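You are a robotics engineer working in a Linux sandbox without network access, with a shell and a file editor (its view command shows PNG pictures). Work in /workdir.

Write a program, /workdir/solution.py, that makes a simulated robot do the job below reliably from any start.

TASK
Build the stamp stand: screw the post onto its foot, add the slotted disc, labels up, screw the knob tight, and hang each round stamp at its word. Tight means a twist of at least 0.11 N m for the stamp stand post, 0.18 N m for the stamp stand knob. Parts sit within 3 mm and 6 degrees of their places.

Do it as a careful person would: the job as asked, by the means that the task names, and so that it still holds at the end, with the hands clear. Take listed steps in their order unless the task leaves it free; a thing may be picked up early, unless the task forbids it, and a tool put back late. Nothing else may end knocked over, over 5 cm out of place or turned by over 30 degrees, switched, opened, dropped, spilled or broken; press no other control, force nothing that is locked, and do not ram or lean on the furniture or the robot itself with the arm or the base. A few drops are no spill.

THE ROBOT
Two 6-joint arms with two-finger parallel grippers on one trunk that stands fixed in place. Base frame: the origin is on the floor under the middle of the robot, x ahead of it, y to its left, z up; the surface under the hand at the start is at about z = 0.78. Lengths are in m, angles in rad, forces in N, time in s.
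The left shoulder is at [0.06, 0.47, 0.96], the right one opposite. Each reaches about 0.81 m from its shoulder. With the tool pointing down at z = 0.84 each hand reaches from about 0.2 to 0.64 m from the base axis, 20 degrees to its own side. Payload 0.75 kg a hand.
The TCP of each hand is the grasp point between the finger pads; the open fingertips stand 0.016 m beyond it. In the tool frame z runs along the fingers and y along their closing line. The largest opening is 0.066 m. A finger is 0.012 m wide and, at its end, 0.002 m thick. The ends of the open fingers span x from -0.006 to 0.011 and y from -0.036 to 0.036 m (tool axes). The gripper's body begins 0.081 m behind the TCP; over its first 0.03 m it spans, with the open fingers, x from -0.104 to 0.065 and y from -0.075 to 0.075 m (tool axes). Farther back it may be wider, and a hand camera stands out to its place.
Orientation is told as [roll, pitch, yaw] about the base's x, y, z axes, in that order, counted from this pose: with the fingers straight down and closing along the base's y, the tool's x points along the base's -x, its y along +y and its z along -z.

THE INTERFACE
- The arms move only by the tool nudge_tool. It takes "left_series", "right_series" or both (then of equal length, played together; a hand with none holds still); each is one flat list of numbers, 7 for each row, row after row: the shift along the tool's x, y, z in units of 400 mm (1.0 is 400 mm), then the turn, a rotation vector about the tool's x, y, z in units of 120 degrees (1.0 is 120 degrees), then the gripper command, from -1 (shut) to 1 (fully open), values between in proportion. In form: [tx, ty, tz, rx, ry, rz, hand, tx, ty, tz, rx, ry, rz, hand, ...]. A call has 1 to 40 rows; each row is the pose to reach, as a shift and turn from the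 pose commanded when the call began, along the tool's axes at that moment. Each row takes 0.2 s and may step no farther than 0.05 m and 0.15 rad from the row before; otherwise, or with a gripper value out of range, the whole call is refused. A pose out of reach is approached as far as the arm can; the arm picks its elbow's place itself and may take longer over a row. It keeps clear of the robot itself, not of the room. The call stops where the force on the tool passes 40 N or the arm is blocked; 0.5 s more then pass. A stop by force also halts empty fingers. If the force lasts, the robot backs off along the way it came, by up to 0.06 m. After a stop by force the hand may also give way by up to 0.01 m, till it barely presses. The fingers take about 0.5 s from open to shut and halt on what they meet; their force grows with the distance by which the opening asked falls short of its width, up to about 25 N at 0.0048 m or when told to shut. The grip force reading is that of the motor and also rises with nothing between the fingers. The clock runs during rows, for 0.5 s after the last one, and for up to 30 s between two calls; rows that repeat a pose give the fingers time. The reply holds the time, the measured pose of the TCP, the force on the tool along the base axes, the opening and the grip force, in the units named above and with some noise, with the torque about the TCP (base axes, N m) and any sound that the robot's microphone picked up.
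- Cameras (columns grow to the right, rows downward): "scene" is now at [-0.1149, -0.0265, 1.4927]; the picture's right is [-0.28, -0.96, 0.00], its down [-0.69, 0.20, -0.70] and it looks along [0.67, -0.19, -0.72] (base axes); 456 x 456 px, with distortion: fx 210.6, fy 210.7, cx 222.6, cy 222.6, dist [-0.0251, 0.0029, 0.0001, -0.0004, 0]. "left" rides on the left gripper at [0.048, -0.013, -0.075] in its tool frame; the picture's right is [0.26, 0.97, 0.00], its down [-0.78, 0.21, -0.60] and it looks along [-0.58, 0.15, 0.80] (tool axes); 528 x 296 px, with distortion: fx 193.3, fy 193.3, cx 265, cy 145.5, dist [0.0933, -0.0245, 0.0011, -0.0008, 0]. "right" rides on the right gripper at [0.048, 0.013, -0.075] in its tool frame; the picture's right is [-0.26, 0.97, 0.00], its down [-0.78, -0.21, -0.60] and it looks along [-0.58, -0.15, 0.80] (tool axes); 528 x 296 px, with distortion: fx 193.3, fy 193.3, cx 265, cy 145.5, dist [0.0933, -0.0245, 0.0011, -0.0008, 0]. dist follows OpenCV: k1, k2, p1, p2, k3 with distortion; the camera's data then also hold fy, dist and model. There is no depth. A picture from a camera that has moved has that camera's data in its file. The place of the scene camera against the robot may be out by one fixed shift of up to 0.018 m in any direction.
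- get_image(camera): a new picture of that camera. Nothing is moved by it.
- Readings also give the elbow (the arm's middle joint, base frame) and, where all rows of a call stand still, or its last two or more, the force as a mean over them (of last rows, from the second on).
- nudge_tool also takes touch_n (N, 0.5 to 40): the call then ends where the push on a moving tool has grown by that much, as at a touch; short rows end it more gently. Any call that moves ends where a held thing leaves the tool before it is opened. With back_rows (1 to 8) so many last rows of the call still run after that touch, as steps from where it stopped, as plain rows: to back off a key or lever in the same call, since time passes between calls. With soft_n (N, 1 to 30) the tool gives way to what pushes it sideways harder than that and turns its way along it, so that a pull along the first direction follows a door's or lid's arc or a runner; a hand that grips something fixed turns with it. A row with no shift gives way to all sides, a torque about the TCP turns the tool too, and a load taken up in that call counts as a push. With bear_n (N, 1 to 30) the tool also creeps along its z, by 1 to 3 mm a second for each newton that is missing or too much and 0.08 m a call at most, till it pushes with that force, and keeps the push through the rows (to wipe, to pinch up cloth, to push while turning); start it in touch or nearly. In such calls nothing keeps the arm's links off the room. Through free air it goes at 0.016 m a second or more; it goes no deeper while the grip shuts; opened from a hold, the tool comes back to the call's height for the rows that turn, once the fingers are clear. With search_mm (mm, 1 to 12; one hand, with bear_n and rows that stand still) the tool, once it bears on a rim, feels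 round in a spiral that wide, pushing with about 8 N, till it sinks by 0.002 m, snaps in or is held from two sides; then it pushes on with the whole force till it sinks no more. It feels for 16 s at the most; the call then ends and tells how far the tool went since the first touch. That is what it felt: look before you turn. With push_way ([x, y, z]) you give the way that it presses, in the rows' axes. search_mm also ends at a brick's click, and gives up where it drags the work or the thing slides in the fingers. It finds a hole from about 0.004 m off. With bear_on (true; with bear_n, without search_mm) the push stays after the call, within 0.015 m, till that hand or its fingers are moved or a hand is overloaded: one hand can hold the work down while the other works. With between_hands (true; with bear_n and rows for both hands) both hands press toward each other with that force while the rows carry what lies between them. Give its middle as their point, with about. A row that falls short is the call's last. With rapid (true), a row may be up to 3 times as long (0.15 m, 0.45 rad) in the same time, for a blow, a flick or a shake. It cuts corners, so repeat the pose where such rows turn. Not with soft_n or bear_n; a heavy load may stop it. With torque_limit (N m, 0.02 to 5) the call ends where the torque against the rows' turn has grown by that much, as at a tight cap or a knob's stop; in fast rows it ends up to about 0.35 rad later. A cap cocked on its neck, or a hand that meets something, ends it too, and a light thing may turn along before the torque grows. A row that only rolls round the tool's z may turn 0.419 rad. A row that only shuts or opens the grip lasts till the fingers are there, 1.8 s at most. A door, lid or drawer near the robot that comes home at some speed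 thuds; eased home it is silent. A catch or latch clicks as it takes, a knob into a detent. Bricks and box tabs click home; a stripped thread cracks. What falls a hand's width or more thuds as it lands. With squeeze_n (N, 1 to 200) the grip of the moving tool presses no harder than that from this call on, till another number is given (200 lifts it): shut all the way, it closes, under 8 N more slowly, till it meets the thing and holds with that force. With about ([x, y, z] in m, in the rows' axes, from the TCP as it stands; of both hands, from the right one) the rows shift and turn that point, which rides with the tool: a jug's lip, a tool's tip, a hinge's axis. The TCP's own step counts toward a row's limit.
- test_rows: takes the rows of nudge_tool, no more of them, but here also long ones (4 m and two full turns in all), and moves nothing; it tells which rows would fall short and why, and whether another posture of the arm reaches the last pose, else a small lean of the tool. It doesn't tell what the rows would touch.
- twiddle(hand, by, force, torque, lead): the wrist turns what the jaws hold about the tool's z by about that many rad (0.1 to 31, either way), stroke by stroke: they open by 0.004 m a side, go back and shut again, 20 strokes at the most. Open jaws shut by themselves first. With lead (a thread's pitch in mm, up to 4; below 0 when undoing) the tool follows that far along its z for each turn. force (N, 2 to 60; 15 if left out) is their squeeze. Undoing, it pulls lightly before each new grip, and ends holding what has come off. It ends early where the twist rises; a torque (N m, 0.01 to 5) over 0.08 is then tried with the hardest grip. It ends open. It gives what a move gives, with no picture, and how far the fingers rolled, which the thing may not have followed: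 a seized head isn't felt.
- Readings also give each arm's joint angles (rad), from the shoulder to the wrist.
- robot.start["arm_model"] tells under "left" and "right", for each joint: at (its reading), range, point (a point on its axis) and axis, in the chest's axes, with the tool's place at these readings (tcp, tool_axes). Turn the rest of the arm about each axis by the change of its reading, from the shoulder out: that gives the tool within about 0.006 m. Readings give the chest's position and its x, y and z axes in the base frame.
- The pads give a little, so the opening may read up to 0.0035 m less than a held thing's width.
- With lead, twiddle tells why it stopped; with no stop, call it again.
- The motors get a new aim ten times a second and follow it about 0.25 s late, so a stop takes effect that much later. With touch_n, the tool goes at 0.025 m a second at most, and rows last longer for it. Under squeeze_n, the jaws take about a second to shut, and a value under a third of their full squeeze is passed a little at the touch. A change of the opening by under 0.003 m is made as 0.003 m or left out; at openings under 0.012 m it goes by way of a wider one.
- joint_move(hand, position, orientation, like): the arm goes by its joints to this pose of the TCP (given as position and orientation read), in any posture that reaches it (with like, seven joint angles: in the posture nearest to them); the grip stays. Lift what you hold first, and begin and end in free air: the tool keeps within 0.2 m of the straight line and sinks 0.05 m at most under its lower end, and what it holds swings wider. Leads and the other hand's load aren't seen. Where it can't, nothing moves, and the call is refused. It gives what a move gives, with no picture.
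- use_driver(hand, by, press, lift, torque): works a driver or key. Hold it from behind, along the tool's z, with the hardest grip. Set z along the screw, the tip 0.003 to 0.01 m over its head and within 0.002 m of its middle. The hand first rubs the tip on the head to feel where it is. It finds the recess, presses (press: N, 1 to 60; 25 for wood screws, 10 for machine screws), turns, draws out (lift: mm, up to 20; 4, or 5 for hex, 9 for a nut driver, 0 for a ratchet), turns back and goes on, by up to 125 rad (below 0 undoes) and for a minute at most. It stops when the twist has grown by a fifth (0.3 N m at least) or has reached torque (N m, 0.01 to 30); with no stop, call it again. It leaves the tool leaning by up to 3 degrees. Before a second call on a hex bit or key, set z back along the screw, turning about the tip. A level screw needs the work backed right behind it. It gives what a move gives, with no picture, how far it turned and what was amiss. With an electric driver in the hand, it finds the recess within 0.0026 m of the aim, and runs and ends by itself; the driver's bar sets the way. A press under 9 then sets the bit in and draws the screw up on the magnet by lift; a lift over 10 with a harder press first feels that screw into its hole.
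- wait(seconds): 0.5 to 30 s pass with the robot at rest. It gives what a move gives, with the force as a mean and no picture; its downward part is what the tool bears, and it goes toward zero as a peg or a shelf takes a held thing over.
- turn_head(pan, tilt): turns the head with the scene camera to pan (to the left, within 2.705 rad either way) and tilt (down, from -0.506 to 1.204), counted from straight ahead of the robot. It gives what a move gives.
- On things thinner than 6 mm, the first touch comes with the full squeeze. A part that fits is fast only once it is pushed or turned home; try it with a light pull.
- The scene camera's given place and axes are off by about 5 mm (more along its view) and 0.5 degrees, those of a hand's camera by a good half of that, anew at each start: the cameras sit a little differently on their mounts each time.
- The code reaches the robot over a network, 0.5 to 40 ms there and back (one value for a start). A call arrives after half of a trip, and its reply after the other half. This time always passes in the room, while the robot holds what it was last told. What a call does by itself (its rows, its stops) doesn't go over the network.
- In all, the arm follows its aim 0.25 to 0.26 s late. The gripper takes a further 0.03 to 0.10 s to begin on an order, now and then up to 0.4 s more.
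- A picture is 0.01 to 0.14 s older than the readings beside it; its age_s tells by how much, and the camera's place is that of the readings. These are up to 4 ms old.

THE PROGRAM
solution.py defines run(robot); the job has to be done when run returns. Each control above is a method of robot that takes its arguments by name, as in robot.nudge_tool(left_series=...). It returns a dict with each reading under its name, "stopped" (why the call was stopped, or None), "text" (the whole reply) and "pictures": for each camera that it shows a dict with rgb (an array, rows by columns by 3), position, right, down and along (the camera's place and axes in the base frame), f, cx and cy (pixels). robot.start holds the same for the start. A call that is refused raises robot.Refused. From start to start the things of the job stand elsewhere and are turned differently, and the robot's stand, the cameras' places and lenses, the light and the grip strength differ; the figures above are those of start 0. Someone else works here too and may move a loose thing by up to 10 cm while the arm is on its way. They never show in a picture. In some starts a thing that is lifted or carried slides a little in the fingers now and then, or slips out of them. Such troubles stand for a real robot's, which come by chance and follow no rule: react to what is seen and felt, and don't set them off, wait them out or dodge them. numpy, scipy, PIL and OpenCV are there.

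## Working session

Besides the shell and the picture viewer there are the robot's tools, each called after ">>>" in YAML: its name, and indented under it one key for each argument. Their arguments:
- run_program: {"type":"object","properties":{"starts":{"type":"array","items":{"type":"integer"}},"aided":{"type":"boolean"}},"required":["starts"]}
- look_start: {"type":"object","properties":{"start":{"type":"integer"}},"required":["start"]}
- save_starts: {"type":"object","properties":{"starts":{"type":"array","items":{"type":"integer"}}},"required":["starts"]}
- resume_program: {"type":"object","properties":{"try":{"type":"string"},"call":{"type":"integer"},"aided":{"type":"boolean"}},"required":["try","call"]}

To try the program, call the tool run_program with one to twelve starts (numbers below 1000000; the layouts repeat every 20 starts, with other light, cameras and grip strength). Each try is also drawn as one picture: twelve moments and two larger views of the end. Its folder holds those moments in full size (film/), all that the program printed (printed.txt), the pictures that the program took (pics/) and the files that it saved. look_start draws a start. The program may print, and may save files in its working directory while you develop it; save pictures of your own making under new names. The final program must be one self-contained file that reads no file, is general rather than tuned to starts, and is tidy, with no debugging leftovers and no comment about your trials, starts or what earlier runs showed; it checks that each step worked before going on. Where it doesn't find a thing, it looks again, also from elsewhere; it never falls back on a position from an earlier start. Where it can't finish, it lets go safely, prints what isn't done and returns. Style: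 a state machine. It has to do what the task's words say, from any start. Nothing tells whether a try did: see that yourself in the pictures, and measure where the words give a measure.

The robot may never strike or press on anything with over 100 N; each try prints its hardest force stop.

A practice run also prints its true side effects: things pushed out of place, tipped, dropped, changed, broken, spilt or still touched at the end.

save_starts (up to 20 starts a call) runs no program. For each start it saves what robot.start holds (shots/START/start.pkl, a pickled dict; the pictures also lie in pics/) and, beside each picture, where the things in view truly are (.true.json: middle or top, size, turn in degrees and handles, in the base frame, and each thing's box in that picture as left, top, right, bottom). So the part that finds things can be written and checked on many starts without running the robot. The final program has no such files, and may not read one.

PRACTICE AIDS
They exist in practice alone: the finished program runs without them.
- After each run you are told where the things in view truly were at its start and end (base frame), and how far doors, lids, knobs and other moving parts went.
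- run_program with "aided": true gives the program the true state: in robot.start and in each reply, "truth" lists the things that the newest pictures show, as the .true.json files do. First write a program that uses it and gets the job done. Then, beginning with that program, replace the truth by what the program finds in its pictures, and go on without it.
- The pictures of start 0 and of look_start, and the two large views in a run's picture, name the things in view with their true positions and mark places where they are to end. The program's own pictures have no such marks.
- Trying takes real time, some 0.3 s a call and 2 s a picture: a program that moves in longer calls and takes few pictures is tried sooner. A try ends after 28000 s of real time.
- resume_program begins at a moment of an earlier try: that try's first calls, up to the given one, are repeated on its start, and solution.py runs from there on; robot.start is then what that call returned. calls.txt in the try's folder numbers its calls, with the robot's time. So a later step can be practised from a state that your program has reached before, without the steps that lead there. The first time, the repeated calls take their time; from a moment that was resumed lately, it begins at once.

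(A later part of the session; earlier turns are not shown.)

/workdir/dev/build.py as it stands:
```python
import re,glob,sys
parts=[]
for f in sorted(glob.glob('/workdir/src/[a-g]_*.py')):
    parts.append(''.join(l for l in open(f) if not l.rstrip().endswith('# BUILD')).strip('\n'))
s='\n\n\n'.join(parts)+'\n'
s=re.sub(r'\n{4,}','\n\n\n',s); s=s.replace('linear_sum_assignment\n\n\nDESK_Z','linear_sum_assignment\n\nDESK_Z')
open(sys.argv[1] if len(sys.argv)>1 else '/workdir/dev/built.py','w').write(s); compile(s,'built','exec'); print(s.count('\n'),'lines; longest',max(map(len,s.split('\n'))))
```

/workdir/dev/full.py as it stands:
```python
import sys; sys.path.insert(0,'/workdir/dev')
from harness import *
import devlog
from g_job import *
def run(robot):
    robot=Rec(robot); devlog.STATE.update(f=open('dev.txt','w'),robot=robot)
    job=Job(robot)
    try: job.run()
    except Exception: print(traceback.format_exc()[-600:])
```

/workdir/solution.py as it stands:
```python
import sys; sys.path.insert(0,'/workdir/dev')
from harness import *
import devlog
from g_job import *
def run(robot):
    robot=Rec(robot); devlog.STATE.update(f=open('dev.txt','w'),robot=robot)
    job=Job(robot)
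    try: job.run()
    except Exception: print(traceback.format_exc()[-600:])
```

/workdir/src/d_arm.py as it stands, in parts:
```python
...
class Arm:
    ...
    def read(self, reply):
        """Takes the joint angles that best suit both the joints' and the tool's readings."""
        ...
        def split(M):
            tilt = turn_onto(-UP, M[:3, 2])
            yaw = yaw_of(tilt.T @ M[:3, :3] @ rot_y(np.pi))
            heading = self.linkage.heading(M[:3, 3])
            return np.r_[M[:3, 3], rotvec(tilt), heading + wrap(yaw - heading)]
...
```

```bash
cd /workdir; sed -n 1,280p src/g_job.py
```

```text
from f_bench import *  # BUILD
# ---------------------------------------------------------------- the job

# What a part sits on, and three heights: of its seat over that part's base, of the stud's tip over
# the seat, and of the place over the seat where the part rests before it is screwed down.
Seat = collections.namedtuple("Seat", "base height stud rest")
SEATS = {"post": Seat("foot", 0.0225, 0.0118, 0.0048), "disc": Seat("post", 0.084, 0.032, 0.0),
         "knob": Seat("disc", 0.02, 0.012, 0.0075)}
TIGHT = {"post": (0.11, 0.18), "knob": (0.18, 0.25)}  # the twist asked, and the twist aimed at (N m)
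ROLL_LIMIT = 2.7                  # of the wrist, either way
NECK_AT, HEAD_AT = 0.0675, 0.051  # a hung stamp's distance from the post, and its head's underside
ENTRY, LIFTED = 0.0355, 0.022     # a stamp goes into its slot from this far out, and this much raised
STAND_REACH = 0.135               # stamps that stand nearer to the post can be in the way
EASY = 2.5                        # the cost of a grasp that is not worth improving
PATIENCE = 6                      # failures after which a part is given up


class State(enum.Enum):
    SURVEY = enum.auto()
    PLACE_POST = enum.auto()
    SCREW_POST = enum.auto()
    PLACE_DISC = enum.auto()
    PLACE_KNOB = enum.auto()
    SCREW_KNOB = enum.auto()
    READ_LABELS = enum.auto()
    HANG_STAMP = enum.auto()
    CHECK = enum.auto()
    RECOVER = enum.auto()
    SEARCH = enum.auto()
    STAND_UP = enum.auto()
    FINISH = enum.auto()
    END = enum.auto()


class Job:
    """The state machine. Each step records what it has achieved, and the next state follows from that."""

    def __init__(self, robot):
        self.robot = robot
        self.bench = Bench(robot)
        self.room, self.arms, self.arm = self.bench.room, self.bench.arms, self.bench.right
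        self.places = self.room.places
        self.mounted, self.tight = set(), set()
        self.missing = set()  # parts to look for; the foot stands for the whole stand
        self.slots = {}       # the turn of each word's slot from the disc's x axis
        self.labels_read = self.neighbours_seen = self.checked = False
        self.part, self.trouble, self.failures = "foot", None, collections.Counter()
        self.state = State.SURVEY

    def run(self):
        steps = {
            State.SURVEY: self.survey,
            State.PLACE_POST: lambda: self.place("post"),
            State.SCREW_POST: lambda: self.screw("post"),
            State.PLACE_DISC: self.place_disc,
            State.PLACE_KNOB: lambda: self.place("knob"),
            State.SCREW_KNOB: lambda: self.screw("knob"),
            State.READ_LABELS: self.read_labels,
            State.HANG_STAMP: self.hang_next,
            State.CHECK: self.check,
            State.RECOVER: self.recover,
            State.SEARCH: self.search,
            State.STAND_UP: self.stand_up,
            State.FINISH: self.finish,
        }
        while self.state is not State.END:
            checkpoint(self)  # BUILD
            try:
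                steps[self.state]()
                self.state = self.next_state()
            except (Trouble, self.robot.Refused) as trouble:
                print(f"{self.state.name}: {trouble}")
                log("TROUBLE", trouble)  # BUILD
                self.state = self.state_after(trouble)
        self.report()

    def next_state(self):
        """The first step that is still to do."""
        if self.state is State.FINISH:
            return State.END
        for state, due in ((State.FINISH, any(map(self.given_up, ("foot", *SEATS)))),
                           (State.SURVEY, not self.places),
                           (State.SEARCH, self.sought()),
                           (State.STAND_UP, self.fallen()),
                           (State.PLACE_POST, "post" not in self.mounted),
                           (State.SCREW_POST, "post" not in self.tight),
                           (State.PLACE_DISC, "disc" not in self.mounted),
                           (State.PLACE_KNOB, "knob" not in self.mounted),
                           (State.SCREW_KNOB, "knob" not in self.tight),
                           (State.READ_LABELS, not self.labels_read),
                           (State.HANG_STAMP, self.loose_stamps()),
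                           (State.CHECK, not self.checked)):
            if due:
                return state
        return State.FINISH

    def state_after(self, trouble):
        """Notes a failure and what it puts in doubt."""
        if self.state is State.FINISH:
            return State.END
        self.trouble, self.neighbours_seen = trouble, False
        self.failures[self.part] += 1
        lost = trouble.name if isinstance(trouble, Lost) else None
        self.missing |= {lost} if lost in WORDS else {lost or self.part, "foot"}
        return State.FINISH if self.state is State.RECOVER and self.given_up(self.part) else State.RECOVER

    def given_up(self, name):
        return self.failures[name] >= PATIENCE

    def sought(self):
        return [name for name in ("foot", *SEATS, *WORDS) if name in self.missing and not self.given_up(name)]

    def fallen(self):
        return [name for name, place in self.places.items() if lies(place) and not self.given_up(name)]

    def loose_stamps(self):
        return [word for word in WORDS if word not in self.mounted and not self.given_up(word)]

    def report(self):
        undone = [f"{called(name)} is not in its place" for name in (*SEATS, *WORDS) if name not in self.mounted]
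        undone += [f"the {name} is not tight" for name in TIGHT if name not in self.tight]
        undone += [] if undone or self.checked else ["the last check"]
        print("Not done: " + "; ".join(undone) + "." if undone else "The stamp stand is built.")

    # ------------------------------------------------------------ where things belong

    def seat(self, name, raised=0.0):
        if name in WORDS:
            slot = self.places["disc"] @ frame(rot_z(self.slots[name]))
            return slot @ frame(None, (NECK_AT, 0, Disc.PLATE - HEAD_AT + raised))
        return shifted(self.places[SEATS[name].base], (SEATS[name].height + raised) * UP)

    def goal(self, name):
        seat = self.seat(name)
        if name in WORDS:
            return Goal(seat, (ENTRY * seat[:3, 0] + LIFTED * UP, LIFTED * UP), ("disc",), yaw_of(seat))
        return Goal(seat, ((SEATS[name].stud + 0.015) * UP,), ("foot", "post", "disc"))

    def centre_stand(self, place):
        """Notes that the stand's axis runs through this place."""
        for name in {"foot"} | self.mounted - set(WORDS):
            self.places[name] = shifted(self.places[name], (place - self.places[name])[:3, 3] * [1, 1, 0])
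        for word in self.mounted & set(WORDS):
            self.places[word] = self.seat(word)

    def locate_stand(self, view, name):
        """Corrects the place of the whole stand from one of its parts."""
        self.centre_stand(self.bench.locate(view, name))

    # ------------------------------------------------------------ getting a part into the hand

    def direct_grasp(self, name, limit=np.inf):
        return self.room.best_grasp(self.arm, name, Goal(self.places[name]), self.goal(name), limit=limit)

    def shift_aside(self, name, goals=(), keep_off=(), limit=np.inf):
        """Stands the part where the right hand can take it well; tells whether there was such a place."""
        if name != "post":
            keep_off = (*keep_off, (self.places["foot"][:2, 3], STAND_REACH))
        return self.bench.shift(name, goals, keep_off, limit)

    def make_room(self, name):
        """Moves away the nearest stamp that stands close to this part, if there is one."""
        middle, radius = footprint(name, self.places[name])
        distances = {word: np.linalg.norm(self.places[word][:2, 3] - middle)
                     for word in self.loose_stamps() if word != name}
        return any(self.shift_aside(word, keep_off=[(middle, radius + 0.12)])
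                   for word in sorted(distances, key=distances.get) if distances[word] < radius + 0.12)

    def take(self, name):
        """Gets the part into the right hand; returns the hand's pose for putting it in its place."""
        self.part = name
        if self.arm.held == name:
            cost, pose = self.room.best_yaw(self.arm, name, self.goal(name), self.arm.lean)
            if cost < np.inf:
                return pose
        if self.arm.held:
            self.bench.put_back(self.arm)
        for _ in range(5):
            cost, poses = self.direct_grasp(name)
            log("take", name, cost, poses and 180 - np.degrees(tilt_of(poses[0])))  # BUILD
            if cost > EASY and self.shift_aside(name, [self.goal(name)], limit=cost - 1.5):
                cost, poses = self.direct_grasp(name)
            if poses:
                self.bench.pick(self.arm, name, poses[0], girth(name))
                return poses[1]
            if not self.make_room(name):
                break
        raise Trouble(f"there is no way to take {called(name)}")

    # ------------------------------------------------------------ building the stand

    def survey(self):
        self.bench.calibrate(self.bench.survey())
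        if "foot" not in self.places or len(self.places) < 6:
            self.places.clear()
            raise Trouble("too few of the parts show")
        self.missing = set(SHAPES) - set(self.places)

    def in_the_way(self, name):
        """Whether the part would be hard to take with the disc above it."""
        if self.distance(name) > STAND_REACH:
            return False
        room = copy.copy(self.room)
        room.places = {**self.places, "disc": self.seat("disc")}
        return not room.best_grasp(self.arm, name, Goal(self.places[name]), limit=1.6)[1]

    def place_disc(self):
        """The disc will hide the post, so the post is located first, from the pose that the hand will have."""
        self.part = "disc"
        for name in filter(self.in_the_way, ["knob", *self.loose_stamps()]):
            self.shift_aside(name)
        _, poses = self.room.best_grasp(self.arm, "disc", self.goal("disc"))
        if poses:
            self.arm.make_ready(girth("disc"))
            self.bench.travel(self.arm, shifted(poses[0], (SEATS["disc"].stud + 0.01) * UP))
            self.locate_stand(self.arm.look(), "post")
        self.place("disc")

    def look_in_hand(self, base):
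        """Locates the held part in the fingers, and the stand by this part of it."""
        view = self.bench.check_hold(self.arm, strict=self.failures[self.part] < 2)
        if self.arm.held != "disc":
            self.locate_stand(view, base)

    def place(self, name):
        """Slides a part onto its stud, trying round about the first aim where it does not go on."""
        arm, (base, _, stud, rest) = self.arm, SEATS[name]
        pose = self.take(name)

        def hand(raised):
            return shifted(hand_for(pose, arm.hold, self.seat(name, raised)), offset)

        def press_to(raised):
            """Lowers the part toward this height over its seat; returns how far it stays short, as felt and as seen."""
            arm.move(hand(raised), speed=SLOW / 2, free=False)
            felt = (arm.pose - hand(raised))[2, 3]
            self.look_in_hand(base)
            log("short", felt * 1000, (arm.pose @ arm.hold - self.seat(name, raised))[:3, 3] * 1000, arm.reply["right_ft_force"], truth(name, base))  # BUILD
            return felt, (arm.pose @ arm.hold - self.seat(name, raised))[2, 3]

        def goes_on():
            """Whether the part passes the stud's tip, and then comes to rest where it should."""
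            felt, seen = press_to(stud - 0.005)
            if felt > 0.0022 or seen > 0.003:
                return False
            felt, seen = press_to(rest - 0.0045)
            return 0.0015 < felt < 0.0068 and seen < 0.0075 and apart(arm.pose @ arm.hold, self.seat(name)) < 0.004
        for offset in (0 * UP, *(0.0014 * spokes(np.array([0, 2, 4, 1, 3, 5]) * np.pi / 3 + self.failures[name])[0])):
            self.bench.travel(arm, hand(stud + 0.01))
            self.look_in_hand(base)
            arm.glide(hand(stud + 0.01), hand(stud + 0.002), 0.0007)
            log("over", name, truth(name, base))  # BUILD
            if goes_on():
                break
        else:
            raise Trouble(f"the {name} does not go onto the stud")
        arm.ease_off()
        self.bench.let_go(arm, self.seat(name, rest))
        found = self.bench.locate(arm.look(), name)
        log("placed", truth(name, base))  # BUILD
        if apart(found, self.seat(name)) > 0.005 or (found - self.seat(name, rest))[2, 3] > 0.0035:
            raise Lost(name)
        self.mounted.add(name)
        self.tight.discard(name)

    def grip_to_turn(self, name, roll):
        """Grips the part on the tool's axis, the wrist rolled this far, and bears down on the stand."""
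        arm = self.arm

        def hand():
            place = self.places[name]
            return grasp(name, place, arm.linkage.heading(place[:3, 3]) - roll, 0.0, off_axis=0.0)
        if not arm.bends_to(hand()) or arm.linkage.overreach(hand(), arm.FULL_REACH).any():
            raise Trouble("the stand is out of reach")
        arm.make_ready(girth(name))
        arm.regain_track()
        if np.linalg.norm((arm.pose - hand())[:3, 3]) < 0.01:
            arm.roll(roll - arm.angles[5])
        else:
            self.bench.travel(arm, backed_off(hand()))
```

```bash
cd /workdir; sed -n 281,545p src/g_job.py; cat dev/inject.py dev/harness.py dev/sum.py src/devlog.py
```

```text
            self.locate_stand(arm.look(), name)
        arm.move(hand(), speed=SLOW)
        self.locate_stand(arm.look(), name)
        arm.settle(hand(), 0.001)
        self.bench.close_on(arm, name)
        arm.bear_down(0.0035)

    def gap(self, name):
        return (self.places[name] - self.seat(name))[2, 3]

    def run_down(self, name):
        """One long stroke, slower near the seat; tells whether the twist rose."""
        step = 0.41 if self.gap(name) > 0.002 else 0.2
        stopped = self.arm.roll(ROLL_LIMIT - self.arm.angles[5], step, torque_limit=0.1)
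        log("stroke", step, bool(stopped), self.arm.angles[5], self.arm.twist(), self.arm.reply["right_ft_force"], truth(name, "foot", "disc"))  # BUILD
        return bool(stopped)

    def tighten(self, name):
        """Turns on in short steps till the twist is ample, or stays enough as the fingers slide; returns the twists."""
        (asked, aim), twists = TIGHT[name], []
        while len(twists) < 8 or len(twists) < 30 and max(twists[-6:]) > 0.07:
            self.arm.roll(0.06)
            twists.append(self.arm.twist(3))
            log("tighten", twists[-1], truth(name, "foot", "disc"))  # BUILD
            ample = twists[-1] > aim + 0.05 or sum(twists[-2:]) > 2 * aim
            if ample or len(twists) >= 14 and np.mean(twists[len(twists) // 2:]) > asked + 0.4 / len(twists):
                self.tight.add(name)
                break
        return twists

    def screw(self, name):
        """Runs the part down in long strokes, then tightens it."""
        arm, self.part, seated = self.arm, name, False
        for _ in range(14):
            self.grip_to_turn(name, -1.5 if seated else -ROLL_LIMIT)
            seated = self.tighten(name)[-1] > 0.07 if seated else self.run_down(name)
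            arm.ease_off()
            arm.release()
            if name in self.tight:
                break
        else:
            raise Trouble(f"the {name} does not come tight")
        arm.back_off(HOVER)
        view = arm.look()
        self.locate_stand(view, name)
        self.locate_stand(view, SEATS[name].base)
        log("gap", self.gap(name) * 1000, truth(name, "foot", "disc"))  # BUILD
        if self.gap(name) > 0.003:
            self.tight.remove(name)
            raise Trouble(f"the {name} is not down on its seat")

    # ------------------------------------------------------------ hanging the stamps

    def views_of_disc(self):
        self.part = "disc"
        return self.bench.views_round(self.places["disc"][:3, 3], 0.0, 0.2)

    def read_labels(self):
        """Matches the labels to the stamps by their colours."""
        sights = []
        for view in self.views_of_disc():
            self.locate_stand(view, "disc")
            sights.append(sight_of(view, "disc", self.places["disc"], CLOSE_UP, 0.002))
        likeness = label_colours(sights)
        labels, words = linear_sum_assignment(-likeness)
        log("labels", [WORDS[k] for k in words], likeness[labels, words])  # BUILD
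        if np.sort(likeness[labels, words])[1] < 0.15:
            raise Trouble("the labels are not clear")
        self.slots = {WORDS[word]: label * np.pi / 5 for label, word in zip(labels, words)}
        self.centre_stand(self.places["disc"])
        self.labels_read = True

    def hang_next(self):
        """Hangs a stamp: first those close to the stand, then those that are easy to take."""
        self.checked = False
        words = sorted(self.loose_stamps(), key=lambda word: (self.failures[word], self.distance(word)))
        begun = (word for word in words if word == self.arm.held or hangs(word, self.places[word]))
        easy = (word for word in words if self.distance(word) < STAND_REACH and not self.failures[word]
                or self.direct_grasp(word, EASY)[1])
        self.part = word = next(itertools.chain(begun, easy, words))
        if word == self.arm.held or not hangs(word, self.places[word]):
            self.thread_in(word)
        else:
            self.grip_hanging(word)
        for attempt in range(3):
            if attempt:
                self.grip_hanging(word)
            if self.seat_stamp(word):
                return self.mounted.add(word)
        raise Trouble(f"the {word} stamp does not stay at the end of its slot")

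    def distance(self, name):
        return apart(self.places[name], self.places["foot"]) if name in self.places else 0.0

    def hand_at_slot(self, pose, out, raised):
        """The pose, turned as the given one, that holds the stamp this far out from its seat and raised."""
        seat = self.seat(self.arm.held, raised)
        return hand_for(pose, self.arm.hold, shifted(seat, out * seat[:3, 0]))

    def thread_in(self, word):
        """Takes the stamp and slides its neck into its slot."""
        pose = self.take(word)
        self.bench.travel(self.arm, self.bench.aloft(self.arm, self.hand_at_slot(pose, ENTRY, LIFTED)))
        self.look_in_hand("disc")
        self.bench.travel(self.arm, self.hand_at_slot(pose, ENTRY, LIFTED))
        self.look_in_hand("disc")
        entry, mouth, end = (self.hand_at_slot(pose, out, LIFTED) for out in (ENTRY, 0.0235, 0.0))
        self.arm.glide(entry, mouth, 0.001)
        self.arm.move(end, speed=SLOW / 2, free=False)
        log("in", between(self.seat(word), self.arm.pose @ self.arm.hold)[:3] * 1000, truth(word, "disc"))  # BUILD

    def grip_hanging(self, word):
        goal = Goal(self.places[word], touching=("disc",), facing=yaw_of(self.seat(word)))
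        cost, poses = self.room.best_grasp(self.arm, word, goal)
        if not poses:
            raise Trouble(f"there is no way to take the hanging {word} stamp")
        self.bench.grip(self.arm, word, poses[0], girth(word))

    def seat_stamp(self, word):
        """Lowers the held stamp at the end of its slot and lets go; tells whether it hangs well."""
        arm = self.arm
        arm.move(*(self.hand_at_slot(arm.pose, -0.0015, raised) for raised in (0.003, -0.001)),
                 speed=SLOW / 2, free=False)
        self.bench.let_go(arm, self.seat(word))
        view = arm.look()
        found = self.bench.locate(view, word)
        self.locate_stand(view, "disc")
        miss = between(self.seat(word), found)[:3]
        log("hung", word, miss * 1000, truth(word, "disc"))  # BUILD
        return miss[0] < 0.0018 and np.linalg.norm(miss) < 0.0035

    def check(self):
        """Looks at the finished stand from all sides."""
        views = self.views_of_disc()
        for view in views:
            self.locate_stand(view, "disc")
        for name in sorted(self.mounted - {"post", "disc"}):
            if self.bench.astray(views, name, 0.0025):
                self.part = name
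                raise Lost(name)
        self.checked = True

    # ------------------------------------------------------------ when something has gone wrong

    def recover(self):
        """Raises the hands, and empties them unless it is only the stand that has to be found again."""
        only_stand = isinstance(self.trouble, Lost) and self.trouble.name in ("foot", "disc")
        for arm in self.arms:
            self.withdraw(arm)
            if arm.held and (arm.held == "disc" or not only_stand):
                self.bench.put_back(arm)
                self.withdraw(arm)

    def withdraw(self, arm):
        """Takes the hand up clear of all parts, noting the loss of what it held."""
        arm.rest(1.0)
        if arm.held:
            arm.set_opening(0.0)
            if not arm.grips:
                self.missing.add(arm.held)
                if arm.opening > 0.003:
                    self.bench.lower_slipped(arm)
                else:
                    self.places[arm.held], arm.held = standing(arm.pose[:2, 3]), None
        if arm.held in WORDS and "disc" in self.mounted:
            stamp = arm.pose @ arm.hold
            out = (stamp - self.places["disc"])[:3, 3] * [1, 1, 0]
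            if stamp[2, 3] < self.places["disc"][2, 3] and np.linalg.norm(out) < NECK_AT + ENTRY - 0.004:
                arm.push(unit(out) * (NECK_AT + ENTRY) - out)
        if not arm.held and arm.aimed_opening == 0:
            arm.set_opening(min(arm.opening + 0.012, FULL_OPENING))
        if self.bench.aloft(arm, arm.pose)[2, 3] > arm.pose[2, 3] + 0.002:
            arm.push(HOVER * (UP if arm.held else -arm.pose[:3, 2]))
            arm.regain_track()
            arm.move(self.bench.aloft(arm, arm.pose))

    def search(self):
        """Looks for a missing part: round where it was, then farther round, then all over the desk."""
        self.part = name = self.sought()[0]
        last = self.places.get("disc" if name == "foot" and "disc" in self.mounted else name, self.places["foot"])
        views = []
        for radius in (0.0, 0.12, None):
            views += self.bench.survey() if radius is None else self.bench.views_round(last[:3, 3], radius, 0.28)
            if name != "foot" and not self.neighbours_seen:
                self.see_to_neighbours(last, views)
            if self.find_stand(views) if name == "foot" else self.find_part(name, views):
                return self.missing.remove(name)
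        print(f"There is no sign of {called(name)}.")
        self.failures[name] = PATIENCE

    def see_to_neighbours(self, place, views):
        """Notes the loose parts round this place that have been knocked over or away."""
        for name in sorted(set(self.places) - self.mounted - self.missing - {"foot"}):
            if apart(self.places[name], place) < 0.2 and self.bench.astray(views, name, 0.005):
                self.missing.add(name)
        self.neighbours_seen = True

    def find_stand(self, views):
        """Finds the stand by its topmost part that shows; parts that should be above that are then missing."""
        self.labels_read = False
        heights = {"knob": self.places["knob"][2, 3] if "knob" in self.mounted else None,
                   "disc": self.seat("disc")[2, 3] if "post" in self.tight else None, "foot": DESK_Z}
        for name, height in heights.items():
            merit, place, _ = find(name, views, Plan(), base=height) if height else (0.0, None, [])
            log("stand by", name, merit, place is not None and place[:3, 3], truth(name))  # BUILD
            if merit > CONVINCING:
                break
        else:
            return False
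        if name == "foot":
            self.missing |= self.mounted - {"post"}
        elif name == "disc":
            self.places["disc"] = place
            self.mounted.add("disc")
            self.missing = self.missing - {"disc"} | self.mounted & {"knob"}
        else:
            self.missing -= {"disc", "knob"}
        self.centre_stand(place)
        return True

    def find_part(self, name, views):
        """Finds a part on the stand or on the desk. A stamp on the stand is left to be seated again."""
        self.mounted.discard(name)
        if self.slots if name in WORDS else name == "post" or SEATS[name].base in self.mounted:
            way = np.array([0.012, 0, 0] if name in WORDS else [0, 0, SEATS[name].rest])
            merit, place = likeliest(*(confirm(name, views, self.seat(name) @ frame(None, way * share), CLOSE_UP)
                                       for share in (0, 0.5, 1)))
            log("on stand", name, merit, truth(name))  # BUILD
            if merit > (CONVINCING if name in WORDS else CERTAIN):
                self.places[name] = standing(place[:2, 3], place[2, 3], yaw_of(place))
                self.mounted |= {name} - set(WORDS)
                return True
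        place = self.bench.find_on_desk(name, views, self.missing - {"foot"})
        if place is not None:
            self.places[name] = place
        return place is not None

    def stand_up(self):
        """Stands up the parts that have fallen over, making room round them where that is needed."""
        if self.arm.held:
            self.bench.put_back(self.arm)
        for _ in range(5 * len(self.fallen())):
            fallen = self.fallen()
            self.part = fallen[0]
            if not any(map(self.shift_aside, fallen)) and not any(map(self.make_room, fallen)):
                break
            if not self.fallen():
                return
        raise Trouble(f"there is no way to stand up {called(self.part)}")

    def finish(self):
        for arm in self.arms:
            self.withdraw(arm)
            if arm.held:
                self.bench.put_back(arm)
        for arm in self.arms:
            self.bench.park(arm)


def run(robot):
    Job(robot).run()
"dev only: exercises the recovery by wrong beliefs and by dropping parts"
import sys; sys.path.insert(0,'/workdir/dev')
from harness import *
import devlog,g_job
from g_job import *
def wrong(job,names,rng,main):
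    here=job.places[main][:2,3]; others=[(m,r) for n,p in job.places.items() if n not in names for m,r in [footprint(n,p)]]
    for k in range(400):
        a=rng.uniform(0,7); d=rng.uniform(.03,.1)*np.array([np.cos(a),np.sin(a)]); xy=here+d
        rad=max(SHAPES[n].radius for n in names)
        if all(np.linalg.norm(xy-m)>r+rad+.012 for m,r in others) and .24<xy[0]<job.room.back-rad+.01 and (main!='foot' or np.linalg.norm(xy-[.06,-.47])<.53):
            for n in names: job.places[n]=shifted(job.places[n],np.r_[d,0])
            devlog.log('WRONG',main,d*1000); return
def beliefs(plan,seed):
    "plan: list of (state name, part); 'stamp' is whichever is gripped next"
    rng=np.random.default_rng(seed); plan=list(plan); cp=g_job.checkpoint
    def hook(job):
        for s,n in plan:
            if s==job.state.name:
                plan.remove((s,n))
                if n=='stand': wrong(job,['foot',*job.mounted],rng,'foot')
                elif n=='stamp':
                    w=sorted(job.loose_stamps(),key=job.distance)[0]; wrong(job,[w],rng,w)
                elif n: wrong(job,[n],rng,n)
                break
        cp(job)
    g_job.checkpoint=hook
def drops(names,share=.3):
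    names=list(names); move=Arm.move
    def new(arm,*poses,**k):
        key='stamp' if arm.held in WORDS else arm.held
        if len(poses)==3 and key and names and key==names[0].strip('-'):
            if names.pop(0)[0]!='-':
                move(arm,poses[0],blend(poses[0],poses[1],share)); devlog.log('DROP',arm.held); arm.release(); arm.set_opening(0.0); poses=poses[1:]
        return move(arm,*poses,**k)
    Arm.move=new
def go(robot):
    robot=Rec(robot); devlog.STATE.update(f=open('dev.txt','w'),robot=robot)
    job=Job(robot)
    try: job.run()
    except Exception: print(traceback.format_exc()[-900:])
"dev only: records replies, saves the job's state at each step, resumes"
import sys,pickle,os,time,traceback; sys.path.insert(0,'/workdir/src')
import numpy as np
np.set_printoptions(precision=2,suppress=True,linewidth=200)
class Rec:
    def __init__(s,robot,n=0):
        s._r=robot; s.start=robot.start; s.Refused=robot.Refused; s.n=n; s.f=open('log.pkl','wb'); pickle.dump((n,'start',{},robot.start),s.f); s.t=0; s.truth={}
    def __getattr__(s,name):
        if name.startswith('_'): raise AttributeError(name)
        def call(**k):
            r=getattr(s._r,name)(**k); s.n+=1; s.t=r.get('time_s',s.t)
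            for t in r.get('truth') or []: s.truth[t['name']]=t
            pickle.dump((s.n,name,k,r),s.f); s.f.flush()
            return r
        return call
    def __reduce__(s): return (int,(0,))
def readlog(run):
    out=[]
    with open(f'/workdir/runs/{run}/log.pkl','rb') as f:
        while True:
            try: out.append(pickle.load(f))
            except EOFError: return out
def save(job,tag):
    v=job.bench.first_views; job.bench.first_views=[]
    pickle.dump(job,open(f'state_{job.robot.n:04d}_{tag}.pkl','wb')); job.bench.first_views=v
def load(path,robot=None):
    job=pickle.load(open(path,'rb')); job.robot=robot
    job.bench.__dict__.setdefault("missed",{})
    job.bench.__dict__.setdefault("first_views",[]); job.__dict__.setdefault("neighbours_seen",False)
    for a in job.arms: a.robot=robot; a.__dict__.setdefault('width',0.); a.__dict__.setdefault('first_hold',a.hold)
    return job
def first_views(job,run):
    from b_vision import View
    import copy
    A={a.side:a for a in job.arms}; keep={s:a.reply for s,a in A.items()}; held={s:a.held for s,a in A.items()}; V=[]
    for a in job.arms: a.held=None
    end=sorted(int(x.split('_')[1]) for x in os.listdir(f'/workdir/runs/{run}') if x.startswith('state_'))[1]
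    for n,name,k,r in readlog(run)[1:]:
        if n>end: break
        if 'left_position' in r:
            for a in job.arms: a.read(r)
        if name=='get_image': V.append(View(r['pictures'][k['camera']],A[k['camera']]))
    for s,a in A.items(): a.read(keep[s]); a.held=held[s]
    job.bench.first_views=V
def resume(robot,run,n,origin=None):
    import devlog,glob
    robot=Rec(robot,n); devlog.STATE.update(f=open('dev.txt','w'),robot=robot)
    job=load(glob.glob(f'/workdir/runs/{run}/state_{n:04d}_*.pkl')[0],robot); first_views(job,origin or run)
    return robot,job
def tr(robot,*names):
    return '; '.join('%s %s y%s t%s'%(n,t['centre'],t['yaw'],t['tilt']) for n in names for k,t in robot.truth.items() if n in k)
import sys,re,glob
for d in sorted(glob.glob(f'/workdir/runs/{sys.argv[1]}_*')):
    L=open(d+'/dev.txt').read().split('\n'); out=[]; tw=[]
    tries={n:sum(f' over {n} ' in l for l in L) for n in('post','disc','knob')}
    for l in L:
        if ' stroke ' in l and 'True' in l: tw.append('|%.2f:'%float(l.split()[6]))
        if ' tighten ' in l: tw.append('%.2f'%float(l.split()[3]))
    hung=[[float(x) for x in re.search(r'\[([^\[]*?)\] \w+ \[',l[l.index('hung'):]).group(1).split()] for l in L if ' hung ' in l and re.search(r'\[([^\[]*?)\] \w+ \[',l[l.index('hung'):])]
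    print(d.split('/')[-1],list(tries.values()),' '.join(tw),'hung',len(hung),'out %.1f..%.1f'%(min(h[0] for h in hung),max(h[0] for h in hung)) if hung else '','shifts',sum(' shift ' in l for l in L),[l for l in L if 'TROUBLE' in l])
"dev only"
import numpy as np
STATE={'f':None,'robot':None}
def log(*a):
    if STATE['f'] is None: return
    out=[]
    for i,x in enumerate(a):
        if hasattr(x,'support'):
            from a_base import between
            out.append('sup %.2f/%.2f n %d'%(x.support,x.outline,x.count)); 
            if i+1<len(a) and np.shape(a[i+1])==(4,4): out.append('d '+str((between(a[i+1],x.place)*1000).round(1))+' at '+str((x.place[:3,3]*1000).round(1))); break
        elif isinstance(x,float): out.append('%.4g'%x)
        else: out.append(str(x))
    r=STATE['robot']; print('[%d %.0f]'%(r.n,r.t) if r else '',*out,file=STATE['f'],flush=True)
def truth(*names):
    r=STATE['robot']
    if r is None: return ''
    return '; '.join('%s %s y%d t%d'%(n,[round(c*1000) for c in t['centre']],t['yaw'],t['tilt']) for n in dict.fromkeys(names) for k,t in r.truth.items() if k in(n+' stamp','stamp stand '+n,'slotted '+n))
def checkpoint(job):
    if STATE['f'] is None: return
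    import harness; log('==',job.state.name); harness.save(job,job.state.name)
```

```bash
cd /workdir; cp -r src dev/src_v21pre; python3 dev/build.py /workdir/solution.py; wc -l solution.py; python3 -c "import ast;ast.parse(open('solution.py').read())"; grep -n "log(\|truth\|BUILD" solution.py | head; awk 'length>120' solution.py | wc -l
```

```text
2181 lines; longest 125
2181 solution.py
4
```

>>> run_program:
  starts: [200,201]

```text
start 200: the program ran to its end; ended at 461 s after 367 calls; force stops 5, the hardest at 52 N; side effects: ss audit on the floor; picture: runs/021_start200/film.png
truly, at the start (base frame, m): stamp stand foot middle [0.334, -0.17, 0.797], turned 91.0 degrees; slotted disc middle [0.351, -0.49, 0.79], turned -37.0 degrees; void stamp middle [0.305, -0.077, 0.814], turned -112.0 degrees; rush stamp middle [0.382, -0.266, 0.814], turned -115.0 degrees; due stamp middle [0.387, 0.038, 0.814], turned -161.0 degrees; posted stamp middle [0.268, -0.319, 0.814], turned -77.0 degrees; sent stamp middle [0.383, -0.026, 0.814], turned -148.0 degrees; copy stamp middle [0.46, -0.331, 0.814], turned -96.0 degrees; audit stamp middle [0.268, 0.042, 0.814], turned -114.0 degrees; draft stamp middle [0.366, -0.321, 0.814], turned -105.0 degrees; final stamp middle [0.309, -0.013, 0.814], turned -56.0 degrees; credit stamp middle [0.328, 0.072, 0.814], turned 27.0 degrees; stamp stand post middle [0.356, 0.121, 0.838], turned -62.0 degrees; stamp stand knob middle [0.305, 0.129, 0.789], turned -114.0 degrees; rubber stamp middle [0.54, -0.34, 0.817], turned -90.0 degrees; rubber stamp middle [0.54, -0.26, 0.817], turned -94.0 degrees
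truly, at the end (base frame, m): stamp stand foot middle [0.34, -0.165, 0.797], turned 92.0 degrees; slotted disc middle [0.351, -0.49, 0.79], turned -37.0 degrees; void stamp middle [0.343, -0.114, 0.802], turned -138.0 degrees; rush stamp middle [0.382, -0.266, 0.814], turned -115.0 degrees; due stamp middle [0.387, 0.038, 0.814], turned -160.0 degrees; posted stamp middle [0.268, -0.319, 0.814], turned -77.0 degrees; sent stamp middle [0.36, -0.074, 0.792], turned 151.0 degrees; copy stamp middle [0.46, -0.331, 0.814], turned -96.0 degrees; draft stamp middle [0.366, -0.321, 0.814], turned -105.0 degrees; final stamp middle [0.29, -0.064, 0.792], turned -26.0 degrees; credit stamp middle [0.267, -0.011, 0.792], turned -180.0 degrees; stamp stand post middle [0.373, 0.135, 0.79], turned -18.0 degrees; stamp stand knob middle [0.323, 0.102, 0.789], turned -104.0 degrees; seal embosser lever middle [0.609, 0.01, 0.899], turned to -0.0 degrees (shut 0.0, open 50.0); badge slot punch lever middle [0.619, -0.14, 0.893], turned to -0.0 degrees (shut 0.0, open 50.0); seal embosser middle [0.595, 0.01, 0.824], turned -90.0 degrees
truly, parts that move: seal embosser lever turns from 0 (shut) to 50 (open) degrees: -0 at the start, -0 to -0 on the way, -0 at the end; postal scale tare key slides from 0 (shut) to 2 (open) mm: -0 at the start, -0 to -0 on the way, -0 at the end; badge slot punch lever turns from 0 (shut) to 50 (open) degrees: -0 at the start, -0 to -0 on the way, -0 at the end
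PLACE_POST: the post does not go onto the stud
RECOVER: the post is not where it was
SEARCH: the right arm stopped: stopped in row 4 (right hand): the arm was blocked (hand on something outside); the commanded pose is now the measured one
SEARCH: the left arm stopped: stopped in row 15 (left hand): the force on the tool passed its limit at 49 N (the readings are from after the stop) (hand on the other arm); the commanded pose is now the measured one
SEARCH: the left arm stopped: stopped in row 15 (left hand): the force on the tool passed its limit at 49 N (the readings are from after the stop) (hand on the other arm); the commanded pose is now the measured one
SEARCH: the left arm stopped: stopped in row 13 (left hand): the force on the tool passed its limit at 52 N (the readings are from after the stop) (hand on the other arm); the commanded pose is now the measured one
SEARCH: the left arm stopped: stopped in row 7 (left hand): the arm was blocked (hand on the other arm); the commanded pose is now the measured one
SEARCH: the left arm stopped: stopped in row 6 (left hand): the force on the tool passed its limit at 40 N (the readings are from after the stop); the commanded pose is now the measured one
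The left arm goes on with a rough aim: it found no way there; nothing moved
FINISH: the left arm stopped: stopped in row 6 (left hand): the force on the tool passed its limit at 40 N (the readings are from after the stop) (hand on the other arm); the commanded pose is now the measured one
Not done: the post is not in its place; the disc is not in its place; the knob is not in its place; the void stamp is not in its place; the rush stamp is not in its place; the due stamp is not in its place; the posted stamp is not in its place; the sent stamp is not in its place; the copy stamp is not in its place; the audit stamp is not in its place; the draft stamp is not in its place; the final stamp is not in its place; the credit stamp is not in its place; the post is not tight; the knob is not tight.

start 201: the program ran to its end; ended at 805 s after 511 calls; force stops 0; side effects: none; picture: runs/021_start201/film.png
truly, at the start (base frame, m): stamp stand foot middle [0.395, -0.201, 0.797], turned -86.0 degrees; slotted disc middle [0.359, -0.538, 0.79], turned 153.0 degrees; void stamp middle [0.255, -0.18, 0.814], turned -66.0 degrees; rush stamp middle [0.4, -0.319, 0.814], turned -72.0 degrees; due stamp middle [0.324, -0.021, 0.814], turned -86.0 degrees; posted stamp middle [0.288, -0.328, 0.814], turned -71.0 degrees; sent stamp middle [0.388, -0.096, 0.814], turned -142.0 degrees; copy stamp middle [0.441, -0.381, 0.814], turned 21.0 degrees; audit stamp middle [0.275, -0.038, 0.814], turned 96.0 degrees; draft stamp middle [0.277, -0.235, 0.814], turned -151.0 degrees; final stamp middle [0.332, -0.096, 0.814], turned -150.0 degrees; credit stamp middle [0.263, 0.022, 0.814], turned 52.0 degrees; stamp stand post middle [0.363, 0.108, 0.838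], turned -92.0 degrees; stamp stand knob middle [0.305, 0.105, 0.789], turned -85.0 degrees; rubber stamp middle [0.54, -0.39, 0.817], turned -90.0 degrees; rubber stamp middle [0.54, -0.31, 0.817], turned -94.0 degrees
truly, at the end (base frame, m): stamp stand foot middle [0.394, -0.201, 0.797], turned -86.0 degrees; slotted disc middle [0.395, -0.201, 0.897], turned -170.0 degrees; void stamp middle [0.384, -0.135, 0.876], turned -1.0 degrees; rush stamp middle [0.347, -0.155, 0.876], turned -33.0 degrees; due stamp middle [0.329, -0.19, 0.876], turned -54.0 degrees; posted stamp middle [0.336, -0.231, 0.876], turned 73.0 degrees; sent stamp middle [0.365, -0.26, 0.876], turned 24.0 degrees; copy stamp middle [0.406, -0.266, 0.876], turned -113.0 degrees; audit stamp middle [0.443, -0.247, 0.876], turned 62.0 degrees; draft stamp middle [0.462, -0.21, 0.876], turned -180.0 degrees; final stamp middle [0.455, -0.169, 0.876], turned -47.0 degrees; credit stamp middle [0.424, -0.141, 0.876], turned 121.0 degrees; stamp stand post middle [0.394, -0.201, 0.86], turned -114.0 degrees; stamp stand knob middle [0.394, -0.201, 0.916], turned 1.0 degrees; postal scale tare key middle [0.502, 0.455, 0.81], slid to -0.0 (shut 0.0, open 0.002); blunt pencil middle [0.522, -0.553, 0.784], turned -92.0 degrees
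truly, parts that move: seal embosser lever turns from 0 (shut) to 50 (open) degrees: -0 at the start, -0 to -0 on the way, -0 at the end; postal scale tare key slides from 0 (shut) to 2 (open) mm: -0 at the start, -0 to -0 on the way, -0 at the end; badge slot punch lever turns from 0 (shut) to 50 (open) degrees: -0 at the start, -0 to -0 on the way, -0 at the end
The stamp stand is built.
```

View /workdir/runs/021_start200/film.png

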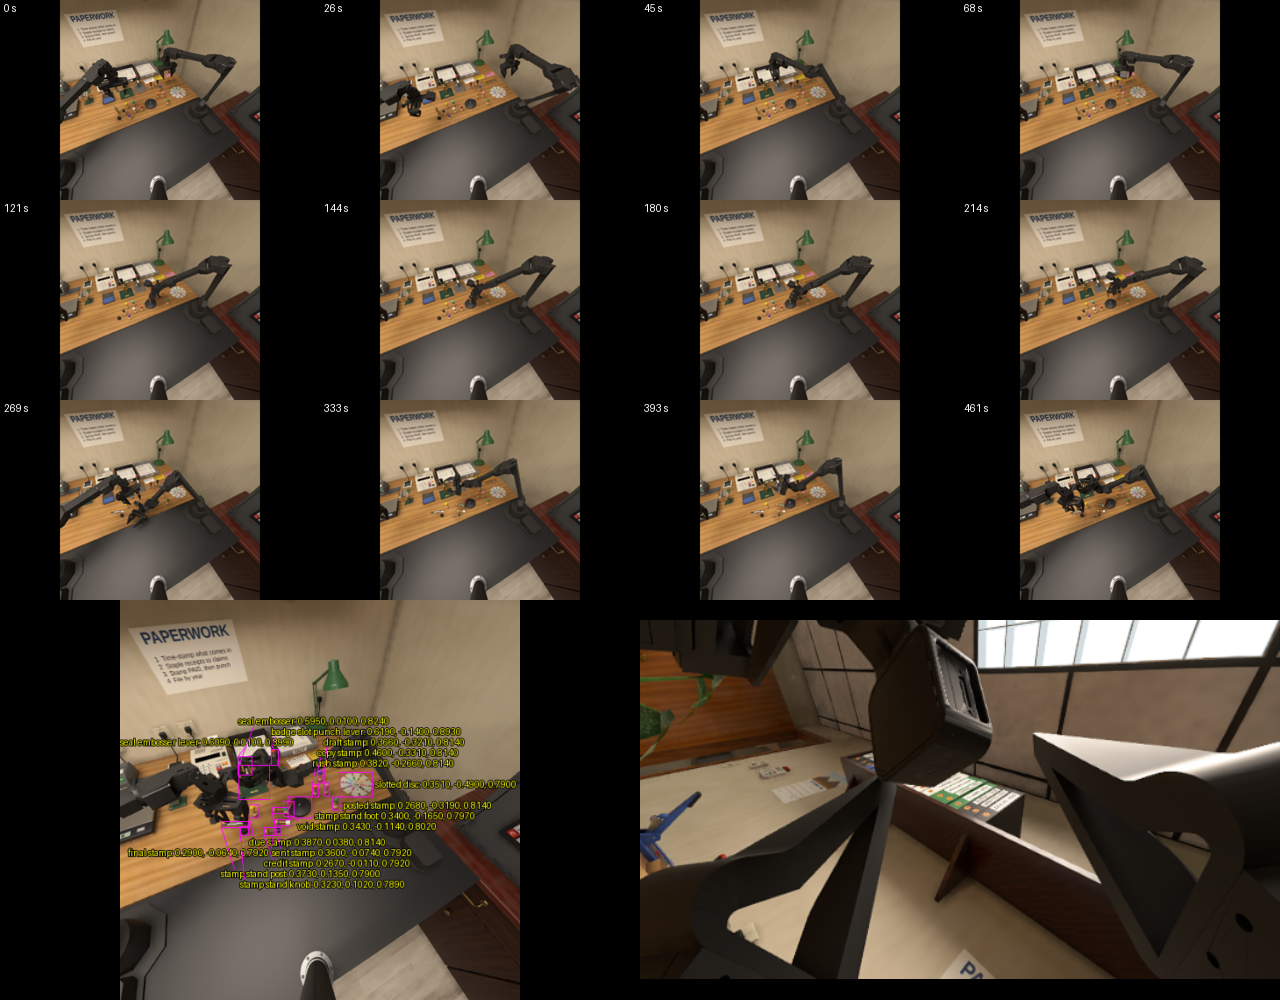

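```bash
cd /workdir; ls runs/021_start200; ls runs/021_start200/pics | grep png | tr '\n' ' '; wc -l runs/021_start200/calls.txt; sed -n 44,130p runs/021_start200/calls.txt | cut -c1-200
```

```text
calls.txt
film
film.png
pics
printed.txt
solution.py
000_left.png 000_right.png 000_scene.png 006_left.png 008_left.png 011_left.png 013_left.png 016_left.png 018_left.png 021_left.png 023_left.png 028_right.png 030_right.png 033_right.png 035_right.png 038_right.png 040_right.png 043_right.png 045_right.png 048_right.png 050_right.png 053_right.png 055_right.png 057_right.png 060_right.png 062_right.png 067_right.png 069_right.png 079_right.png 081_right.png 086_right.png 088_right.png 096_right.png 098_right.png 104_right.png 106_right.png 121_right.png 123_right.png 139_right.png 141_right.png 156_right.png 164_right.png 175_right.png 182_right.png 184_right.png 186_right.png 188_right.png 192_right.png 194_right.png 197_right.png 200_right.png 205_left.png 209_left.png 213_left.png 217_left.png 222_left.png 226_left.png 230_left.png 235_left.png 239_right.png 242_right.png 246_right.png 249_right.png 252_right.png 255_right.png 258_right.png 261_right.png 271_right.png 273_right.png 276_right.png 279_right.png 282_right.png 284_right.png 287_right.png 290_right.png 301_right.png 304_right.png 307_right.png 310_right.png 313_right.png 317_right.png 320_right.png 323_right.png 333_right.png 337_right.png 340_right.png 343_right.png 346_right.png 349_right.png 352_right.png 355_right.png 366_right.png 369_right.png 372_right.png 375_right.png 378_right.png 381_right.png 384_right.png 388_right.png 392_left.png 366 runs/021_start200/calls.txt
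44 70.3 s get_image
45 72.5 s nudge_tool
46 72.5 s get_image
47 100.9 s nudge_tool
48 100.9 s get_image
49 103.0 s nudge_tool
50 103.0 s get_image
51 104.4 s nudge_tool
52 105.3 s nudge_tool
53 107.7 s nudge_tool
54 107.7 s get_image
55 112.5 s nudge_tool
56 112.6 s get_image
57 114.2 s nudge_tool
58 115.5 s nudge_tool
59 117.0 s nudge_tool
60 118.4 s nudge_tool
61 119.7 s nudge_tool
62 121.0 s nudge_tool
63 122.5 s nudge_tool
64 122.5 s get_image
65 124.2 s nudge_tool
66 124.2 s get_image
67 125.9 s nudge_tool
68 127.2 s nudge_tool
69 128.7 s nudge_tool
70 128.7 s get_image
71 130.3 s nudge_tool
72 130.3 s get_image
73 132.1 s nudge_tool
74 133.4 s nudge_tool
75 134.8 s nudge_tool
76 136.1 s nudge_tool
77 137.4 s nudge_tool
78 139.1 s nudge_tool
79 139.1 s get_image
80 142.3 s nudge_tool
81 142.3 s get_image
82 143.9 s nudge_tool
83 145.3 s nudge_tool
84 146.4 s nudge_tool
85 147.9 s nudge_tool
86 147.9 s get_image
87 149.5 s nudge_tool
88 149.5 s get_image
89 151.2 s nudge_tool
90 152.5 s nudge_tool
91 153.8 s nudge_tool
92 155.1 s nudge_tool
93 156.5 s nudge_tool
94 157.8 s nudge_tool
95 159.2 s nudge_tool
96 160.5 s nudge_tool
97 161.9 s nudge_tool
98 163.2 s nudge_tool
99 164.6 s nudge_tool
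100 166.1 s nudge_tool
101 166.1 s get_image
102 167.4 s nudge_tool
103 167.4 s get_image
104 169.3 s nudge_tool
105 170.8 s nudge_tool
106 172.2 s nudge_tool
107 174.4 s nudge_tool
108 175.8 s nudge_tool
109 177.2 s nudge_tool
110 178.7 s nudge_tool
111 180.0 s nudge_tool
112 181.3 s nudge_tool
113 182.8 s nudge_tool
114 184.3 s nudge_tool
115 185.6 s nudge_tool
116 187.1 s nudge_tool
117 187.1 s get_image
118 188.8 s nudge_tool
119 188.8 s get_image
120 190.7 s nudge_tool
121 192.0 s nudge_tool
122 193.3 s nudge_tool
123 194.6 s nudge_tool
124 195.9 s nudge_tool
125 197.5 s nudge_tool
126 198.8 s nudge_tool
127 200.1 s nudge_tool
128 201.5 s nudge_tool
129 202.8 s nudge_tool
130 204.2 s nudge_tool
```

```bash
cd /workdir; cat > dev/pt.py <<'E'
"tiles pictures of a run's pics folder: RUN a b [cols] [scale]"
import sys,glob,os,cv2,numpy as np
run,a,b=sys.argv[1],int(sys.argv[2]),int(sys.argv[3]); cols=int(sys.argv[4]) if len(sys.argv)>4 else 3; sc=float(sys.argv[5]) if len(sys.argv)>5 else 1
F=[f for f in sorted(glob.glob(f'/workdir/runs/{run}/pics/*.png')) if a<=int(os.path.basename(f).split('_')[0])<=b and 'scene' not in f]
I=[]
for f in F:
    im=cv2.resize(cv2.imread(f),None,fx=sc,fy=sc,interpolation=cv2.INTER_AREA); cv2.putText(im,os.path.basename(f)[:-4],(4,14),0,.5,(0,255,255),1); I.append(im)
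while len(I)%cols: I.append(0*I[0])
if os.path.exists('/workdir/v/a.png'): os.remove('/workdir/v/a.png')
cv2.imwrite('/workdir/v/a.png',np.vstack([np.hstack(I[k:k+cols]) for k in range(0,len(I),cols)]))
E
python3 dev/pt.py 021_start200 55 141 3 1; cp dev/full.py solution.py
```

```text
(no output)
```

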